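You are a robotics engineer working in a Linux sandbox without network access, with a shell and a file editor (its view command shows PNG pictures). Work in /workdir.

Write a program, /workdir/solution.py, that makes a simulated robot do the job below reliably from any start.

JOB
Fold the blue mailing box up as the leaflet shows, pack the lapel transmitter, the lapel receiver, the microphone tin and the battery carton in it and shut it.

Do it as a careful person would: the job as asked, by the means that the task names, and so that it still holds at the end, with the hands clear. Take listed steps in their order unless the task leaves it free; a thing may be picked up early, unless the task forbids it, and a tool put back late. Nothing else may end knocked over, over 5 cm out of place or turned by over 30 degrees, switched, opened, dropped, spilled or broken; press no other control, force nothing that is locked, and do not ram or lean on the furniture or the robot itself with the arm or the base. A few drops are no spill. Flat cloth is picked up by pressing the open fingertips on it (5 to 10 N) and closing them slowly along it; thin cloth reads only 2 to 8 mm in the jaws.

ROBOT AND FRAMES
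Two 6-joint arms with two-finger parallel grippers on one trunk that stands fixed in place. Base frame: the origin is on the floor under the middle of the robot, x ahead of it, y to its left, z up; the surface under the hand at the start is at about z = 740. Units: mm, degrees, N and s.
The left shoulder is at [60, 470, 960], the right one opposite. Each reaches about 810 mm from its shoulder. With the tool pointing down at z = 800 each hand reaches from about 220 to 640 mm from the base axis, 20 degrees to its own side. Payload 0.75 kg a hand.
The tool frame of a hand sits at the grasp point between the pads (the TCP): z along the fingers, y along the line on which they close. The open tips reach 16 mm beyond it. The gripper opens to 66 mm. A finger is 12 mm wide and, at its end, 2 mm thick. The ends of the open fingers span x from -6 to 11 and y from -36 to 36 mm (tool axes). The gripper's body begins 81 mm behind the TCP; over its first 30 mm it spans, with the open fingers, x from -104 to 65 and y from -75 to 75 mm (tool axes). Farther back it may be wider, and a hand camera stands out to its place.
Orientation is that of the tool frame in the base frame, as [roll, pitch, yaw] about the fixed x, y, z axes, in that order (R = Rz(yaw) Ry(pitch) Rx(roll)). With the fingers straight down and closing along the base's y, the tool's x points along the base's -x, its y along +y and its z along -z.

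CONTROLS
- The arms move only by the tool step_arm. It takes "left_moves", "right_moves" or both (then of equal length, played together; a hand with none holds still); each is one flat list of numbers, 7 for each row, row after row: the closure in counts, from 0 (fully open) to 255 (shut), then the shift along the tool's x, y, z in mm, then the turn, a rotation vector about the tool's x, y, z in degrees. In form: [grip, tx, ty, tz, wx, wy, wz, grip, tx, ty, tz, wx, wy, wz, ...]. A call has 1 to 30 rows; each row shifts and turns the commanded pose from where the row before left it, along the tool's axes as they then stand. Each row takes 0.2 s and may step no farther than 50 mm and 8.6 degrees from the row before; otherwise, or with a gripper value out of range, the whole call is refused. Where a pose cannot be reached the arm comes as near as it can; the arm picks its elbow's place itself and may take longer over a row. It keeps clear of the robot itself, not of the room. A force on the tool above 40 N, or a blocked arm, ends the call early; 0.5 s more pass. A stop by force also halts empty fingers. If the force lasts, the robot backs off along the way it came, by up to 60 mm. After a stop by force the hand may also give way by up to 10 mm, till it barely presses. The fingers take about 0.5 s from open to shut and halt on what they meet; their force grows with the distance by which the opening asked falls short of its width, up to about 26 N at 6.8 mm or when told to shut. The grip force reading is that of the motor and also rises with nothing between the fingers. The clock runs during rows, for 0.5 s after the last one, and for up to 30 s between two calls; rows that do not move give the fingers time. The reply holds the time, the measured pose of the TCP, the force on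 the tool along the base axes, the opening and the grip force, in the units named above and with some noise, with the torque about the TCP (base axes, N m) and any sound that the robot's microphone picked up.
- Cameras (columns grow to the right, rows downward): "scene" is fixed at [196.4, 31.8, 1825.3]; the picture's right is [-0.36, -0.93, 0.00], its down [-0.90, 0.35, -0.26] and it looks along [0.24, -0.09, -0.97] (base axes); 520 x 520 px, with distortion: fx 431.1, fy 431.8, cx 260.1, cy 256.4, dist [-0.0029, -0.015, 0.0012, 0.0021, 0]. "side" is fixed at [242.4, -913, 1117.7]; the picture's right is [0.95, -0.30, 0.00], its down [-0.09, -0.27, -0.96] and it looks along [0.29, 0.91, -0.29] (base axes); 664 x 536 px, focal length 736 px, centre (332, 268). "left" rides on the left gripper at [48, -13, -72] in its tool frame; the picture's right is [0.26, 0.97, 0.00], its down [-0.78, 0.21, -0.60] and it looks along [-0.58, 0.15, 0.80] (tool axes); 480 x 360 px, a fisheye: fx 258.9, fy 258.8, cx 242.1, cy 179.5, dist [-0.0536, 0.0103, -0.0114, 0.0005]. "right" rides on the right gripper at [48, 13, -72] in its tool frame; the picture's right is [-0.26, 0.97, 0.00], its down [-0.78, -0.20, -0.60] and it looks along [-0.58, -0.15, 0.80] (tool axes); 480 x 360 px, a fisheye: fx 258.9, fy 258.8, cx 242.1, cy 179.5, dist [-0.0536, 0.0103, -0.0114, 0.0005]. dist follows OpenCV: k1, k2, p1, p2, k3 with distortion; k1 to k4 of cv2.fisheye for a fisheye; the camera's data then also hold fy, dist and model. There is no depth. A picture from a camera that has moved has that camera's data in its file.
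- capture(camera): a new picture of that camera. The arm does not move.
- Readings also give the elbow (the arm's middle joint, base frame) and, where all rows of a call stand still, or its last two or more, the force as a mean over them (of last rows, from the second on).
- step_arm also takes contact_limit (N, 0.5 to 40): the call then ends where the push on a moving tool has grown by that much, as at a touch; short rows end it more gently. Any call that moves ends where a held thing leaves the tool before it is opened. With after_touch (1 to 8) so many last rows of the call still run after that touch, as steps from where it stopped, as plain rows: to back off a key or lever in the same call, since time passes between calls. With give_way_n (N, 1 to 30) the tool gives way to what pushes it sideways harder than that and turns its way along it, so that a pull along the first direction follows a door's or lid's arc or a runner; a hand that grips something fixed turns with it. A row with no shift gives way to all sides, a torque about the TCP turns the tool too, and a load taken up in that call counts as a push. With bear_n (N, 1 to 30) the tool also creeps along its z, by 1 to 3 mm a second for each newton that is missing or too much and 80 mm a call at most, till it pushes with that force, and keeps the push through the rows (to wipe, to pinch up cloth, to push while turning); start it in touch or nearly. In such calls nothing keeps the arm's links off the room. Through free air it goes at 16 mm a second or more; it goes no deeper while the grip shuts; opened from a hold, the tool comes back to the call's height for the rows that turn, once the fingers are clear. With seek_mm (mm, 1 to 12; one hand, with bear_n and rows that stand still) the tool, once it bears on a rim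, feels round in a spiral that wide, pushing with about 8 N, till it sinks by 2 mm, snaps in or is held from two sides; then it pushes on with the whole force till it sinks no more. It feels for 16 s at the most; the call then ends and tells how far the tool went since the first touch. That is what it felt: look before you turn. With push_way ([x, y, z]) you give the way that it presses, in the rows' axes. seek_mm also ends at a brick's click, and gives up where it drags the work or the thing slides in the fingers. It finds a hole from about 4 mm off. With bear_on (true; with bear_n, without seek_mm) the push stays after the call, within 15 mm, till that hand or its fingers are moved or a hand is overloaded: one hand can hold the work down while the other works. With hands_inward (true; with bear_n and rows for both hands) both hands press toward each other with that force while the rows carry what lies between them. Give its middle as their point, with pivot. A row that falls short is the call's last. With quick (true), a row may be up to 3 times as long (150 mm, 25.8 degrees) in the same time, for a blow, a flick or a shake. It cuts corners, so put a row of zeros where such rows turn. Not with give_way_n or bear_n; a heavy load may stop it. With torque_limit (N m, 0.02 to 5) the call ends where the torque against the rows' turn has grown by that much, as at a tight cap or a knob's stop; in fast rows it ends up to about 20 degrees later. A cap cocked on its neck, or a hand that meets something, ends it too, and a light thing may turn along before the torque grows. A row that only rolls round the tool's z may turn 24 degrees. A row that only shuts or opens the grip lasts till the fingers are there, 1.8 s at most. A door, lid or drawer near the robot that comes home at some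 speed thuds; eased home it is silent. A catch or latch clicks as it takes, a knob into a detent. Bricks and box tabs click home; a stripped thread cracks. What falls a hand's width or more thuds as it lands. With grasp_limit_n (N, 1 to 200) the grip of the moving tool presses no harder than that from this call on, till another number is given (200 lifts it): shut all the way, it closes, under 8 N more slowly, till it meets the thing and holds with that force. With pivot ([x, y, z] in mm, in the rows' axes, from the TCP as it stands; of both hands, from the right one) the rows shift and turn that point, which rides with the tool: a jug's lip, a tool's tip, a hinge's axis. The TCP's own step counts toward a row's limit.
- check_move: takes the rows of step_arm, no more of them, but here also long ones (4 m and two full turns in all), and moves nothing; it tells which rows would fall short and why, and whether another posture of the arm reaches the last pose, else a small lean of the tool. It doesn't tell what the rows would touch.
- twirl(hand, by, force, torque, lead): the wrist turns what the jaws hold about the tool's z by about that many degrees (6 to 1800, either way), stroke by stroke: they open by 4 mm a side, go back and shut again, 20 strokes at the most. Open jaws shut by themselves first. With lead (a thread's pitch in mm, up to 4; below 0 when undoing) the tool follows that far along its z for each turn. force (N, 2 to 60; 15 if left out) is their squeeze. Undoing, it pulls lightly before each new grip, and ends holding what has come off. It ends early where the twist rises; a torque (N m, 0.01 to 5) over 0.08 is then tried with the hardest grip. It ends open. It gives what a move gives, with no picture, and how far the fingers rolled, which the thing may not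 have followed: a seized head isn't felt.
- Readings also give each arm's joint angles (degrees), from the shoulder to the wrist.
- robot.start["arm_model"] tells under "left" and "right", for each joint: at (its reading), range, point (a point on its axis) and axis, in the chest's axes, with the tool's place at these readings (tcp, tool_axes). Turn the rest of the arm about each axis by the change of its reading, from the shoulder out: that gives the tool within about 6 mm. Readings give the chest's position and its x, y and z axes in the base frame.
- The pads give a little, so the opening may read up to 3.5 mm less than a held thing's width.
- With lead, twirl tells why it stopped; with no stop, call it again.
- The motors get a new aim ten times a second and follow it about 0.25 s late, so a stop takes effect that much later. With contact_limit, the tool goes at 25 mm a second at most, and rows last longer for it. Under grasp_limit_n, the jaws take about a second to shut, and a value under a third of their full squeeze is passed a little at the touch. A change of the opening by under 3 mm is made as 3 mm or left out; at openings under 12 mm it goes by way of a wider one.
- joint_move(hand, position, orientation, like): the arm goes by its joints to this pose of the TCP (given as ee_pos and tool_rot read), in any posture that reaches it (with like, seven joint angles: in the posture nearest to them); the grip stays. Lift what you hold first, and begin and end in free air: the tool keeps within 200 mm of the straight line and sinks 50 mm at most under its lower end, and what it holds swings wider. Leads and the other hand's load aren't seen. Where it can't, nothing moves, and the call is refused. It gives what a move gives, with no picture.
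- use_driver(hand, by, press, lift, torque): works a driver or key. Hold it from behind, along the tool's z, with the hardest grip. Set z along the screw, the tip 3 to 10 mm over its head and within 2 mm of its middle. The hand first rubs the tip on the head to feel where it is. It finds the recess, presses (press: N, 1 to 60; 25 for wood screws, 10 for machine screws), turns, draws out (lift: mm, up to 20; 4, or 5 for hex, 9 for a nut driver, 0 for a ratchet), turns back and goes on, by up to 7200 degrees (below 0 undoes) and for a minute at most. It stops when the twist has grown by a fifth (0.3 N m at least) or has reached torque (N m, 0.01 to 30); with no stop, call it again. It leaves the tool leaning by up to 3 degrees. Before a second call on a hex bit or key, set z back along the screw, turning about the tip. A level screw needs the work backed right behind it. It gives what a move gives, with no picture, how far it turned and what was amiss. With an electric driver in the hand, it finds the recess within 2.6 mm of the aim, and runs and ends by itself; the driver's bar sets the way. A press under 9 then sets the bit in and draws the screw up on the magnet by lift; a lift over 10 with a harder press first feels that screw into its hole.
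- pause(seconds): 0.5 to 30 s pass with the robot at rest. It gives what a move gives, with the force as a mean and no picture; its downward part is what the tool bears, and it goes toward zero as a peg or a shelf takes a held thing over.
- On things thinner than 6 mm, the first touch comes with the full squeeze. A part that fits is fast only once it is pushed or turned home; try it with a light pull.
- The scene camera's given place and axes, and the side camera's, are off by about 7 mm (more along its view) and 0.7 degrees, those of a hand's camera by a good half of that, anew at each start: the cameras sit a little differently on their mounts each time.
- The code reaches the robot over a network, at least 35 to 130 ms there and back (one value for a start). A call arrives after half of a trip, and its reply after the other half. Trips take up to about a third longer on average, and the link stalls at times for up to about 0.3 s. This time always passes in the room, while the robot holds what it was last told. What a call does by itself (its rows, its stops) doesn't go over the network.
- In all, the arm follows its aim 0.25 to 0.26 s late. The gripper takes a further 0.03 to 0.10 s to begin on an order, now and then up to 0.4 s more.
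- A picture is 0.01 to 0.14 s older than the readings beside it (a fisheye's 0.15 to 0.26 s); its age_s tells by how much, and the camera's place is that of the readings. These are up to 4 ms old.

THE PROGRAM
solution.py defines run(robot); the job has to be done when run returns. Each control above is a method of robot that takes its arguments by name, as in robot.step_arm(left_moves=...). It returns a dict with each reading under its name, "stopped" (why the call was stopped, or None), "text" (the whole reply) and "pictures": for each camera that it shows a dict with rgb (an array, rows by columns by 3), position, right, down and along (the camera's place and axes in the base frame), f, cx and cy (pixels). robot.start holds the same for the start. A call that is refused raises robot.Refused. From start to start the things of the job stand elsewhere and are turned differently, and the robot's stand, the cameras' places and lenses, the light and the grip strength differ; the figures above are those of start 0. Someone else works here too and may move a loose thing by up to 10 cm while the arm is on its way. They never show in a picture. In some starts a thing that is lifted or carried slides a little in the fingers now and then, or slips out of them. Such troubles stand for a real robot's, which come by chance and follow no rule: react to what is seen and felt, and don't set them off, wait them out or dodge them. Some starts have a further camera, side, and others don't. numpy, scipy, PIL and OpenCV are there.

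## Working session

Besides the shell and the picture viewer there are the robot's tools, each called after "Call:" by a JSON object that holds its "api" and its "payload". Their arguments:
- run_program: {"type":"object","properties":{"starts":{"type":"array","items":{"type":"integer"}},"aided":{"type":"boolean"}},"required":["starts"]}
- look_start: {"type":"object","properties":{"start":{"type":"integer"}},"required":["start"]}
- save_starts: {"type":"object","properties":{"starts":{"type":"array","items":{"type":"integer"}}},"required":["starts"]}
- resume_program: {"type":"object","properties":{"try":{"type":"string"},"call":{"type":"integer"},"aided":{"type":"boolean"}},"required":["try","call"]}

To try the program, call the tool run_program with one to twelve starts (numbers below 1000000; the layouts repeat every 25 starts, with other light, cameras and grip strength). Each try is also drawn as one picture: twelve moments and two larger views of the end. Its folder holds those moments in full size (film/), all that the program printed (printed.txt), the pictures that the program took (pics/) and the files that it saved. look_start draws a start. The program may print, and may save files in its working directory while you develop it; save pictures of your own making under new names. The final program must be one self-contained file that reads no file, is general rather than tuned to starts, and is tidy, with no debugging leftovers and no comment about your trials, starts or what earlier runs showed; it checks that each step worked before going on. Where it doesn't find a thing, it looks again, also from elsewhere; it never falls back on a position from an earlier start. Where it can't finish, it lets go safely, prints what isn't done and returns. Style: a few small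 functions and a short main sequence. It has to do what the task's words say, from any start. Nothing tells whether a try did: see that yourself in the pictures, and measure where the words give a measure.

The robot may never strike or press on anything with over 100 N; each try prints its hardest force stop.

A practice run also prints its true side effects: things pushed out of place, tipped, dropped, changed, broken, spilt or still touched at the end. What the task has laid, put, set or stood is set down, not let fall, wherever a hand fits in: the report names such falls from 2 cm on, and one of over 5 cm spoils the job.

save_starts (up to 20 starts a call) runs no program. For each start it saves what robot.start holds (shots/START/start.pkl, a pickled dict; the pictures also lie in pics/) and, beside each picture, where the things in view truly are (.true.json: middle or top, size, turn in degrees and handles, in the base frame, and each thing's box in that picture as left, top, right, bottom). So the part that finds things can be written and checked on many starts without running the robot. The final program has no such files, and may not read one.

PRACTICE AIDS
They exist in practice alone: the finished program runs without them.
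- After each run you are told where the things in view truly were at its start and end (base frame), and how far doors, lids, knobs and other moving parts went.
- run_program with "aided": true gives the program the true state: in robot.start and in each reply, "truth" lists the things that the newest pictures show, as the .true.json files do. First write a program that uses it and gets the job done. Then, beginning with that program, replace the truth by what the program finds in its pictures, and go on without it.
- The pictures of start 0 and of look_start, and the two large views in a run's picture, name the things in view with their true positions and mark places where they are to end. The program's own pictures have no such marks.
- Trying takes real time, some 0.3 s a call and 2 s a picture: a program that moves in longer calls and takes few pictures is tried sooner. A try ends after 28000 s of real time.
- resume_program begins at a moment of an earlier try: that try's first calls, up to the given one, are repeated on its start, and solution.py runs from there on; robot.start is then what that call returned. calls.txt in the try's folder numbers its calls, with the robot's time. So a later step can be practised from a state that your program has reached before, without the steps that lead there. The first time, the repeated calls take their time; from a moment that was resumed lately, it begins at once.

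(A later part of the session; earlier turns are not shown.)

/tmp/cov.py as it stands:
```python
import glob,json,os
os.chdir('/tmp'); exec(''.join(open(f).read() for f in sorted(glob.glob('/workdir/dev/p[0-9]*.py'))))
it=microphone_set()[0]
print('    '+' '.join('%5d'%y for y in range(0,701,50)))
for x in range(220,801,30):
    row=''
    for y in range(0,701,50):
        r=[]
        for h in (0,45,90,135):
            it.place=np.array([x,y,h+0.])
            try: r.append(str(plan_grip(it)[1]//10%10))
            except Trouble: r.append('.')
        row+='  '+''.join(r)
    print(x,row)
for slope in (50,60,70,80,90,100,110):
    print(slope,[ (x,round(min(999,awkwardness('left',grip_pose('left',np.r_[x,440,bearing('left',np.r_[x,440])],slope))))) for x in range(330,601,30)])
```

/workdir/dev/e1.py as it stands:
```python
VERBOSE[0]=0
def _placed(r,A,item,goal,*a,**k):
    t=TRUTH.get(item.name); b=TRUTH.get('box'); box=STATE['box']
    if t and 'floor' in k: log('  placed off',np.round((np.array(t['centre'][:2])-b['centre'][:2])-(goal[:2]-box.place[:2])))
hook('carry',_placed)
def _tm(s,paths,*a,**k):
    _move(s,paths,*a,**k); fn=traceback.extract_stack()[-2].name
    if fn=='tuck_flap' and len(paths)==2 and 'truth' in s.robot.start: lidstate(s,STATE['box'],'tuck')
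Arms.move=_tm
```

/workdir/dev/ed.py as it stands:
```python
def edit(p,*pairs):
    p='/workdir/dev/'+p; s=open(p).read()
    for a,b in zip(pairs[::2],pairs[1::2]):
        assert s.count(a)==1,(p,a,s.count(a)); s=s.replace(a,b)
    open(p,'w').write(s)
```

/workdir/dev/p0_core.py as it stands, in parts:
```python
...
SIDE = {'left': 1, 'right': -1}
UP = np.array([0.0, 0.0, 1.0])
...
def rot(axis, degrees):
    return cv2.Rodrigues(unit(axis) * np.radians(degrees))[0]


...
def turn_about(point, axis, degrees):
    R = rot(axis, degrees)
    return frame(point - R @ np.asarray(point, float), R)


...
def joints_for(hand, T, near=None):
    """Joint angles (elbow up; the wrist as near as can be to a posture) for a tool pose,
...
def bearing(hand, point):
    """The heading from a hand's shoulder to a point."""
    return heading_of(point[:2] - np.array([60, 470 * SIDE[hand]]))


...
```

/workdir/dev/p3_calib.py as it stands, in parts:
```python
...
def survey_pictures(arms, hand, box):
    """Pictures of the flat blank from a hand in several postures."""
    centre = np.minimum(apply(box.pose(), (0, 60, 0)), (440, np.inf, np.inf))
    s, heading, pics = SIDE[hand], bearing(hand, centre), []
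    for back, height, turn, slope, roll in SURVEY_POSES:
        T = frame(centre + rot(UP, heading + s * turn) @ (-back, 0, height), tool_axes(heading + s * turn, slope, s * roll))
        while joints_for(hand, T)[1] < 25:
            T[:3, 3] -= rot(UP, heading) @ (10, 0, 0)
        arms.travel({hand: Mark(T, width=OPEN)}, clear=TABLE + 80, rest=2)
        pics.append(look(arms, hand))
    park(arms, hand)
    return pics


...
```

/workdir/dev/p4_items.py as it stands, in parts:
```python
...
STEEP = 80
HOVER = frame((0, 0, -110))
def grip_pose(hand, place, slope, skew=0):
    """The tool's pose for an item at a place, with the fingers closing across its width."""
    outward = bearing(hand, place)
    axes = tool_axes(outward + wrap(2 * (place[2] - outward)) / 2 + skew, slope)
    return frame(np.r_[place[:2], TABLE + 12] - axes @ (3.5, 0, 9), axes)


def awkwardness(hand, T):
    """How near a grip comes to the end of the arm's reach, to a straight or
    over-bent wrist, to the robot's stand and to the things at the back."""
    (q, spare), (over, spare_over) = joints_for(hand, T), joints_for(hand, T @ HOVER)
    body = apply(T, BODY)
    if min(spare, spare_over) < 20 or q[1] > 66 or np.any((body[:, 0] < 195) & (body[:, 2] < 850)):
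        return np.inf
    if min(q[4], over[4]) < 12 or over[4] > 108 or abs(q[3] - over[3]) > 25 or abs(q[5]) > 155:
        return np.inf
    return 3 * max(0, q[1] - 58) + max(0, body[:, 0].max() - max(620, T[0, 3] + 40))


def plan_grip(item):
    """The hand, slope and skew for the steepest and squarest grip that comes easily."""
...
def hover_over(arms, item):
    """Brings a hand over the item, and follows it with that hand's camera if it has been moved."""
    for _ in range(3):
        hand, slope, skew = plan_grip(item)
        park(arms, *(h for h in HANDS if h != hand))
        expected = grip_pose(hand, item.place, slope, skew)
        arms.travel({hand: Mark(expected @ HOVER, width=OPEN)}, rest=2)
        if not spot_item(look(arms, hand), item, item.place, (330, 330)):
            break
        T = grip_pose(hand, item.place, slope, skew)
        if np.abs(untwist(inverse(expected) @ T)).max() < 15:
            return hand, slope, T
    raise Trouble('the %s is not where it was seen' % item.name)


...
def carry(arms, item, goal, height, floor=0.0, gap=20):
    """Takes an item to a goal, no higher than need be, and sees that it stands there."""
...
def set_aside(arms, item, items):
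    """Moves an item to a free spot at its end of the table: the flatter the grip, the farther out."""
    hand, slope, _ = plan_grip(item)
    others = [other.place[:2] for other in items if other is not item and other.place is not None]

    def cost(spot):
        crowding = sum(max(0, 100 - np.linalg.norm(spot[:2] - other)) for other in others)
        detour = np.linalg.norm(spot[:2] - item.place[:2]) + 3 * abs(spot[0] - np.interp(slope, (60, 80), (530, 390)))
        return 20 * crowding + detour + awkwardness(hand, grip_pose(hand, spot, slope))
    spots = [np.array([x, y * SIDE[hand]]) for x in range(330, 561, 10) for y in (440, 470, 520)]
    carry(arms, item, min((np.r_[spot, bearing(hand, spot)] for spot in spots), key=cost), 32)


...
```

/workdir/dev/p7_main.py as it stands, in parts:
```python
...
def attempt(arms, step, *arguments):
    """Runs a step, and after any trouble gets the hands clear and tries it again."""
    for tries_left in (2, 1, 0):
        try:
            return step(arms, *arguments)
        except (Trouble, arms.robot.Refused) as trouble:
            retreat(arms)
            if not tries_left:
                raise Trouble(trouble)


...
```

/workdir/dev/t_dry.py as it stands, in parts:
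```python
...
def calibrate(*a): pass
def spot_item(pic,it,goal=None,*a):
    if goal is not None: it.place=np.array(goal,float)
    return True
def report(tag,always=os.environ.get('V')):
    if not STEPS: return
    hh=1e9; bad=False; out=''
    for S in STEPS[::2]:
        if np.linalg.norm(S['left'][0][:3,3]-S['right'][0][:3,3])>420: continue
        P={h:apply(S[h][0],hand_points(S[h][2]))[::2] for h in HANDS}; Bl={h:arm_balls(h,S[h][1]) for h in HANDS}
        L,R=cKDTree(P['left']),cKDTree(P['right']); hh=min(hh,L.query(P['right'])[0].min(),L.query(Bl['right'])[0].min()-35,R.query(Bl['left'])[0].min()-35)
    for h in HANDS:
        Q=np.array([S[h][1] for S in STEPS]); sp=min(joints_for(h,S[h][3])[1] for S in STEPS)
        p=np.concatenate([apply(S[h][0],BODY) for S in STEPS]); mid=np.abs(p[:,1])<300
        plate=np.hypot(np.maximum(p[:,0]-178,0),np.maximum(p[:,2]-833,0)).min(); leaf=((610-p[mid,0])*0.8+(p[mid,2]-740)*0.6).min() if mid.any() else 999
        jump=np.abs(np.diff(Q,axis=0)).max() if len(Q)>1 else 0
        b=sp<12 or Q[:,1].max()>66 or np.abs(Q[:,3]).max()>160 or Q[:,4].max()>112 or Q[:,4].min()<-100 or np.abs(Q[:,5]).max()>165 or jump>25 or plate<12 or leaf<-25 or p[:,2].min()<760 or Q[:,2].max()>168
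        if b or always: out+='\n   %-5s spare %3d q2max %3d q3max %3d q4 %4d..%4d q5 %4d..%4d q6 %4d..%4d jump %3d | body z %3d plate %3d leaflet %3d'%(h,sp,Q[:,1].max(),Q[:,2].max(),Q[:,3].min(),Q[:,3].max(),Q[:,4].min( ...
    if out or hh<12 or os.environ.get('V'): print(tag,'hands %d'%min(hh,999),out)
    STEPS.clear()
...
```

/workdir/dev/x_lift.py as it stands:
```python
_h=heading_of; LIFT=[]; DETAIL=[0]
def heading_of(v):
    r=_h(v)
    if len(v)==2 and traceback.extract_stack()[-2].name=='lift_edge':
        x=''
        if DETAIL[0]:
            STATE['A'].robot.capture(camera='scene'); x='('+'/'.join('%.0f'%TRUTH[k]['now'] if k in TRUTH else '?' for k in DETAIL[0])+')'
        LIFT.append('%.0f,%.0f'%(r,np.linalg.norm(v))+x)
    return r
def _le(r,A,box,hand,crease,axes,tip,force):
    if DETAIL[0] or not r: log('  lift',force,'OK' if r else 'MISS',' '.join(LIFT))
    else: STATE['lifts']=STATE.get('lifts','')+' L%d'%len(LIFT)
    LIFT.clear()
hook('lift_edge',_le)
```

```bash
cd /workdir; cat > /tmp/e.py <<'E'
import sys; sys.path.insert(0,'/workdir/dev')
from ed import edit
edit('p4_items.py',
'min(q[4], over[4]) < 12','min(q[4], over[4]) < 14',
'''    """Moves an item to a free spot at its end of the table: the flatter the grip, the farther out."""
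    hand, slope, _ = plan_grip(item)
    others = [other.place[:2] for other in items if other is not item and other.place is not None]

    def cost(spot):
        crowding = sum(max(0, 100 - np.linalg.norm(spot[:2] - other)) for other in others)
        detour = np.linalg.norm(spot[:2] - item.place[:2]) + 3 * abs(spot[0] - np.interp(slope, (60, 80), (530, 390)))
        return 20 * crowding + detour + awkwardness(hand, grip_pose(hand, spot, slope))
    spots = [np.array([x, y * SIDE[hand]]) for x in range(330, 561, 10) for y in (440, 470, 520)]
    carry(arms, item, min((np.r_[spot, bearing(hand, spot)] for spot in spots), key=cost), 32)
''','''    """Moves an item to a free spot at its end of the table, from where a steep grip comes easily."""
    hand, slope, _ = plan_grip(item)
    others = [other.place[:2] for other in items if other is not item and other.place is not None]

    def cost(spot):
        crowding = sum(max(0, 100 - np.linalg.norm(spot[:2] - other)) for other in others)
        detour = np.linalg.norm(spot - item.place) + 3 * abs(spot[0] - np.interp(slope, (60, 80), (510, 410)))
        return 20 * crowding + detour + sum(awkwardness(hand, grip_pose(hand, spot, s)) for s in (slope, STEEP))
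    spots = product(range(350, 531, 20), SIDE[hand] * np.array([440, 480, 530]), (0, 40, -40))
    carry(arms, item, min((np.array(spot, float) for spot in spots), key=cost), 32)
''')
E
python3 /tmp/e.py; cat >> /tmp/cov.py <<'E'
for slope in (50,60,70,80,90,100,110):
  for hd in (0,40,-40):
    o=[]
    for x in range(350,531,30):
        T=grip_pose('left',np.r_[x,440,hd],slope); q=joints_for('left',T)[0]; qo=joints_for('left',T@HOVER)[0]
        o.append('%d:%3d(%d,%d|%d,%d)'%(x,min(999,awkwardness('left',T)),q[3],q[4],qo[3],qo[4]))
    print(slope,hd,*o)
E
python3 /tmp/cov.py | grep -v '^[0-9]* \[('
```

```text
        0    50   100   150   200   250   300   350   400   450   500   550   600   650   700
220   .5.5  .5.5  .5.5  .5..  .5..  .6..  .7..  ....  ....  ....  ....  ....  ....  ...6  ...6
250   0868  0868  0860  0860  0860  0860  0060  00.0  00.0  00.0  00.0  00.0  0060  0060  0068
280   8888  8888  8888  8888  8888  8888  8889  9889  9889  9889  9988  9988  9988  8988  8888
310   8888  8888  8888  8888  8888  8888  8888  8889  9889  9888  9888  9988  8988  8888  8888
340   8888  8888  8888  8888  8888  8888  8888  8888  8888  9888  9888  8888  8888  8888  8888
370   8888  8888  8888  8888  8888  8888  8888  8888  8888  8888  8888  8888  8888  8888  8888
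400   8888  8888  8888  8888  8888  8888  8888  8888  8888  8888  8888  8888  8888  8888  8888
430   7888  8888  8888  8888  8888  8888  8888  8888  8888  8888  8888  8888  8888  8888  8888
460   7777  8888  8888  8888  8888  8888  8888  8888  8888  8888  8888  8888  8888  8888  8888
490   6767  7578  8888  8888  8888  8888  8888  8888  8888  8888  8888  8888  8888  8888  8888
520   5656  6567  8788  8888  8888  8888  8888  8888  8888  8888  8888  8888  8888  8888  8888
550   5555  6.66  7677  7788  7888  7888  7888  7888  7888  7888  7888  7888  7888  7888  7888
580   .5.5  5.55  6566  6576  6686  6686  6686  6686  7686  7686  7686  7686  6686  6686  6686
610   ....  5..5  5.55  6565  6575  6685  6585  6585  6585  6585  6585  6585  6585  6585  6576
640   ....  ....  5..5  5.55  6555  6565  6675  6575  6585  6585  6585  6585  6575  6576  6565
670   ....  ....  ....  5..5  5..5  6555  6555  6565  6565  6565  6565  6565  6565  6555  5555
700   ....  ....  ....  ....  5..5  5..5  55.5  65.5  65.5  65.5  65.5  65.5  65.5  55.5  55..
730   ....  ....  ....  ....  ....  5..5  5..5  55.5  55.5  55.5  55.5  55.5  55.5  55..  ....
760   ....  ....  ....  ....  ....  ....  ....  ....  5...  5...  5...  5...  ....  ....  ....
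790   ....  ....  ....  ....  ....  ....  ....  ....  ....  ....  ....  ....  ....  ....  ....
50 0 350:999(10,-41|51,-15) 380:999(9,-36|37,-15) 410:999(9,-31|30,-14) 440:999(9,-26|28,-13) 470:999(10,-22|27,-11) 500:999(11,-18|29,-9) 530:999(13,-14|33,-7)
50 40 350:999(-98,37|-59,48) 380:999(-96,36|-62,46) 410:999(-94,35|-63,44) 440:999(-90,34|-64,43) 470:  0(-87,33|-64,42) 500:  0(-82,33|-63,42) 530:  0(-77,33|-61,42)
50 -40 350:999(118,37|70,41) 380:999(115,35|73,39) 410:999(111,33|74,37) 440:999(106,31|74,36) 470:999(100,30|72,36) 500:  0(94,29|70,35) 530:  0(87,28|68,35)
60 0 350:999(12,-20|-32,11) 380:999(13,-16|-30,10) 410:999(15,-12|-27,9) 440:999(20,-8|-23,9) 470:999(30,-5|-18,10) 500:999(-107,2|-14,12) 530:999(-36,3|-11,14)
60 40 350:999(-88,26|-47,41) 380:999(-83,26|-47,40) 410:999(-77,26|-47,39) 440:  0(-71,26|-46,39) 470:  0(-65,27|-45,39) 500:  0(-59,28|-43,39) 530:  0(-53,29|-41,40)
60 -40 350:999(108,23|51,34) 380:999(100,22|51,33) 410:999(91,21|51,32) 440:999(82,21|49,32) 470:999(73,22|47,33) 500:  0(64,23|45,33) 530:  0(57,24|42,35)
70 0 350:999(49,-3|-7,25) 380:999(-61,2|-6,25) 410:999(-23,5|-5,25) 440:999(-12,8|-4,26) 470:999(-8,12|-4,27) 500:  0(-5,15|-3,29) 530:  0(-4,19|-3,32)
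70 40 350:999(-61,19|-28,39) 380:999(-53,20|-28,39) 410:  0(-47,22|-27,39) 440:  0(-41,24|-26,40) 470:  0(-36,26|-25,41) 500:  0(-32,29|-24,43) 530:  0(-29,32|-22,45)
70 -40 350:999(72,14|27,34) 380:999(60,15|26,34) 410:  0(50,17|26,35) 440:  0(42,19|25,36) 470:  0(36,22|23,37) 500:  0(31,25|22,39) 530:  0(27,29|21,41)
80 0 350:999(-4,13|-1,38) 380:  0(-3,17|-1,39) 410:  0(-2,20|-1,40) 440:  0(-2,24|-1,41) 470:  0(-1,27|-1,44) 500:  0(-1,31|-1,46) 530:  0(-1,35|0,49)
80 40 350:  0(-23,20|-11,43) 380:  0(-19,22|-11,44) 410:  0(-17,26|-10,45) 440:  0(-15,29|-10,47) 470:  0(-13,32|-10,49) 500:  0(-12,36|-9,51) 530:  0(-11,40|-9,54)
80 -40 350:  0(20,17|9,41) 380:  0(17,20|9,42) 410:  0(15,24|9,43) 440:  0(13,27|9,45) 470:  0(12,31|8,47) 500:  0(10,35|8,50) 530:  0(9,39|8,53)
90 0 350:  0(0,28|0,50) 380:  0(0,31|0,52) 410:  0(0,35|0,54) 440:  0(0,38|0,56) 470:  0(0,42|0,59) 500:  0(0,46|0,62) 530: 17(0,51|0,66)
90 40 350:  0(0,28|0,50) 380:  0(0,31|0,52) 410:  0(0,35|0,54) 440:  0(0,38|0,56) 470:  0(0,42|0,59) 500:  0(0,46|0,62) 530:  7(0,51|0,66)
90 -40 350:  0(0,28|0,50) 380:  0(0,31|0,52) 410:  0(0,35|0,54) 440:  0(0,38|0,56) 470:  0(0,42|0,59) 500:  0(0,46|0,62) 530:  7(0,51|0,66)
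100 0 350:  0(1,41|0,63) 380:  0(1,45|0,65) 410:  0(1,49|0,68) 440:  0(0,52|0,71) 470:  0(0,57|0,74) 500: 10(0,61|0,78) 530: 40(0,66|0,83)
100 40 350:  0(10,38|7,60) 380:  0(9,42|7,62) 410:  0(9,45|6,64) 440:  0(8,49|6,67) 470:  0(8,53|6,70) 500:  0(7,57|6,74) 530: 25(7,62|6,79)
100 -40 350:  0(-7,39|-5,61) 380:  0(-7,43|-5,63) 410:  0(-7,46|-5,66) 440:  0(-6,50|-5,68) 470:  0(-6,54|-5,72) 500:  0(-6,59|-5,76) 530: 25(-6,63|-5,80)
110 0 350:  0(1,54|1,74) 380:  0(1,58|1,78) 410:  0(1,62|1,81) 440:  0(1,66|1,85) 470:  0(1,71|1,90) 500: 30(1,76|1,96) 530:999(1,82|1,105)
110 40 350:  0(15,49|11,69) 380:  0(15,53|11,72) 410:  0(14,56|11,75) 440:  0(13,60|11,79) 470:  0(13,65|11,83) 500:  9(12,69|11,88) 530: 39(12,75|11,94)
110 -40 350:  0(-11,51|-8,72) 380:  0(-11,55|-8,74) 410:  0(-11,58|-9,77) 440:  0(-11,62|-9,81) 470:  0(-10,67|-9,85) 500:  9(-10,71|-9,90) 530: 39(-10,77|-9,97)
```

```bash
cd /workdir; cat > /tmp/e.py <<'E'
import sys; sys.path.insert(0,'/workdir/dev')
from ed import edit
edit('p4_items.py',
'''    hand, slope, _ = plan_grip(item)
    others = [other.place[:2] for other in items if other is not item and other.place is not None]

    def cost(spot):
        crowding = sum(max(0, 100 - np.linalg.norm(spot[:2] - other)) for other in others)
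        detour = np.linalg.norm(spot - item.place) + 3 * abs(spot[0] - np.interp(slope, (60, 80), (510, 410)))
        return 20 * crowding + detour + sum(awkwardness(hand, grip_pose(hand, spot, s)) for s in (slope, STEEP))
''','''    hand, slope, skew = plan_grip(item)
    posture = joints_for(hand, grip_pose(hand, item.place, slope, skew))[0]
    others = [other.place[:2] for other in items if other is not item and other.place is not None]

    def cost(spot):
        T = grip_pose(hand, spot, slope)
        crowding = sum(max(0, 100 - np.linalg.norm(spot[:2] - other)) for other in others)
        effort = np.abs(joints_for(hand, T)[0] - posture).sum() + abs(spot[0] - 420) + abs(spot[1])
        return 20 * crowding + effort + awkwardness(hand, T) + awkwardness(hand, grip_pose(hand, spot, STEEP))
''')
E
python3 /tmp/e.py; sed -i 's/def spot_item(pic,it,goal=None,\*a):/def spot_item(pic,it,goal=None,*a):/' dev/t_dry.py
python3 - <<'E'
import re
s=open('/workdir/dev/t_dry.py').read()
s=s.replace("or Q[:,4].min()<-100","or np.abs(Q[:,4]).min()<8")
open('/workdir/dev/t_dry.py','w').write(s)
E
time python3 dev/t_dry.py 1:5 $(seq 0 24) | cut -c1-200
```

```text
real	0m11.404s
user	0m11.533s
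sys	0m0.062s
```

```bash
cd /workdir; time python3 dev/t_dry.py 0:22 0 14 | cut -c1-200; python3 dev/t_dry.py 0:1 $(seq 1 24) | cut -c1-200 | head -30
```

```text
0 TROUBLE the tabs do not click into their slots
0 TROUBLE the back wall does not follow the hand
0 TROUBLE the lid has sprung open
14 TROUBLE the tabs do not click into their slots
14 TROUBLE the back wall does not follow the hand
14 TROUBLE the lid has sprung open
1 survey [] hands 246 
   right spare 165 q2max  22 q3max 138 q4  -54..  69 q5    2..  70 q6  -90..  90 jump  16 | body z 107 plate 118 leaflet 234
2 survey [] hands 219 
   left  spare 176 q2max  20 q3max 138 q4  -56..  71 q5    1..  70 q6  -90..  90 jump  16 | body z 107 plate 152 leaflet 209
3 survey [] hands 999 
   right spare 121 q2max  28 q3max 138 q4  -48..  61 q5    7..  70 q6  -90..  90 jump  14 | body z 107 plate 130 leaflet 220
4 survey [] hands 999 
   left  spare 129 q2max  27 q3max 138 q4  -49..  63 q5    6..  70 q6  -90..  90 jump  15 | body z 107 plate  98 leaflet 250
7 survey [] hands 249 
   left  spare 138 q2max  26 q3max 138 q4  -50..  65 q5    5..  70 q6  -90..  89 jump  15 | body z 107 plate 149 leaflet 206
8 survey [] hands 232 
   left  spare 166 q2max  22 q3max 138 q4  -54..  70 q5    2..  70 q6  -90..  89 jump  16 | body z 107 plate 130 leaflet 225
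9 survey [] hands 211 
   left  spare 204 q2max  17 q3max 138 q4  -60..  75 q5   -1..  70 q6  -90..  90 jump  17 | body z 107 plate 104 leaflet 250
11 survey [] hands 242 
   left  spare 140 q2max  25 q3max 138 q4  -50..  65 q5    5..  70 q6  -90..  90 jump  15 | body z 107 plate 154 leaflet 202
17 survey [] hands 999 
   right spare 140 q2max  25 q3max 138 q4  -50..  65 q5    5..  70 q6  -90..  90 jump  15 | body z 107 plate 119 leaflet 231
18 survey [] hands 232 
   left  spare 152 q2max  24 q3max 138 q4  -52..  67 q5    3..  70 q6  -90..  90 jump  15 | body z 107 plate 153 leaflet 204
20 survey [] hands 999 
   left  spare 130 q2max  27 q3max 138 q4  -49..  63 q5    6..  70 q6  -89..  90 jump  15 | body z 107 plate 125 leaflet 225
real	0m11.338s
user	0m11.482s
sys	0m0.044s
```

```bash
cd /workdir; cat > /tmp/e.py <<'E'
import sys; sys.path.insert(0,'/workdir/dev')
from ed import edit
edit('p3_calib.py',
'''            T[:3, 3] -= rot(UP, heading) @ (10, 0, 0)
''','''            T[:3, 3] -= rot(UP, heading) @ (10, 0, 0)
        while joints_for(hand, T)[0][4] < 14:
            T = turn_about(T[:3, 3], rot(UP, heading)[:, 1], 4) @ T
''')
edit('p7_main.py','for tries_left in (2, 1, 0):','for tries_left in (3, 2, 1, 0):')
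E
python3 /tmp/e.py; python3 dev/t_dry.py 0:1 $(seq 0 24) | cut -c1-200 | head -30; dev/mk.sh dev/x_lift.py dev/e1.py
```

```text
(no output)
```

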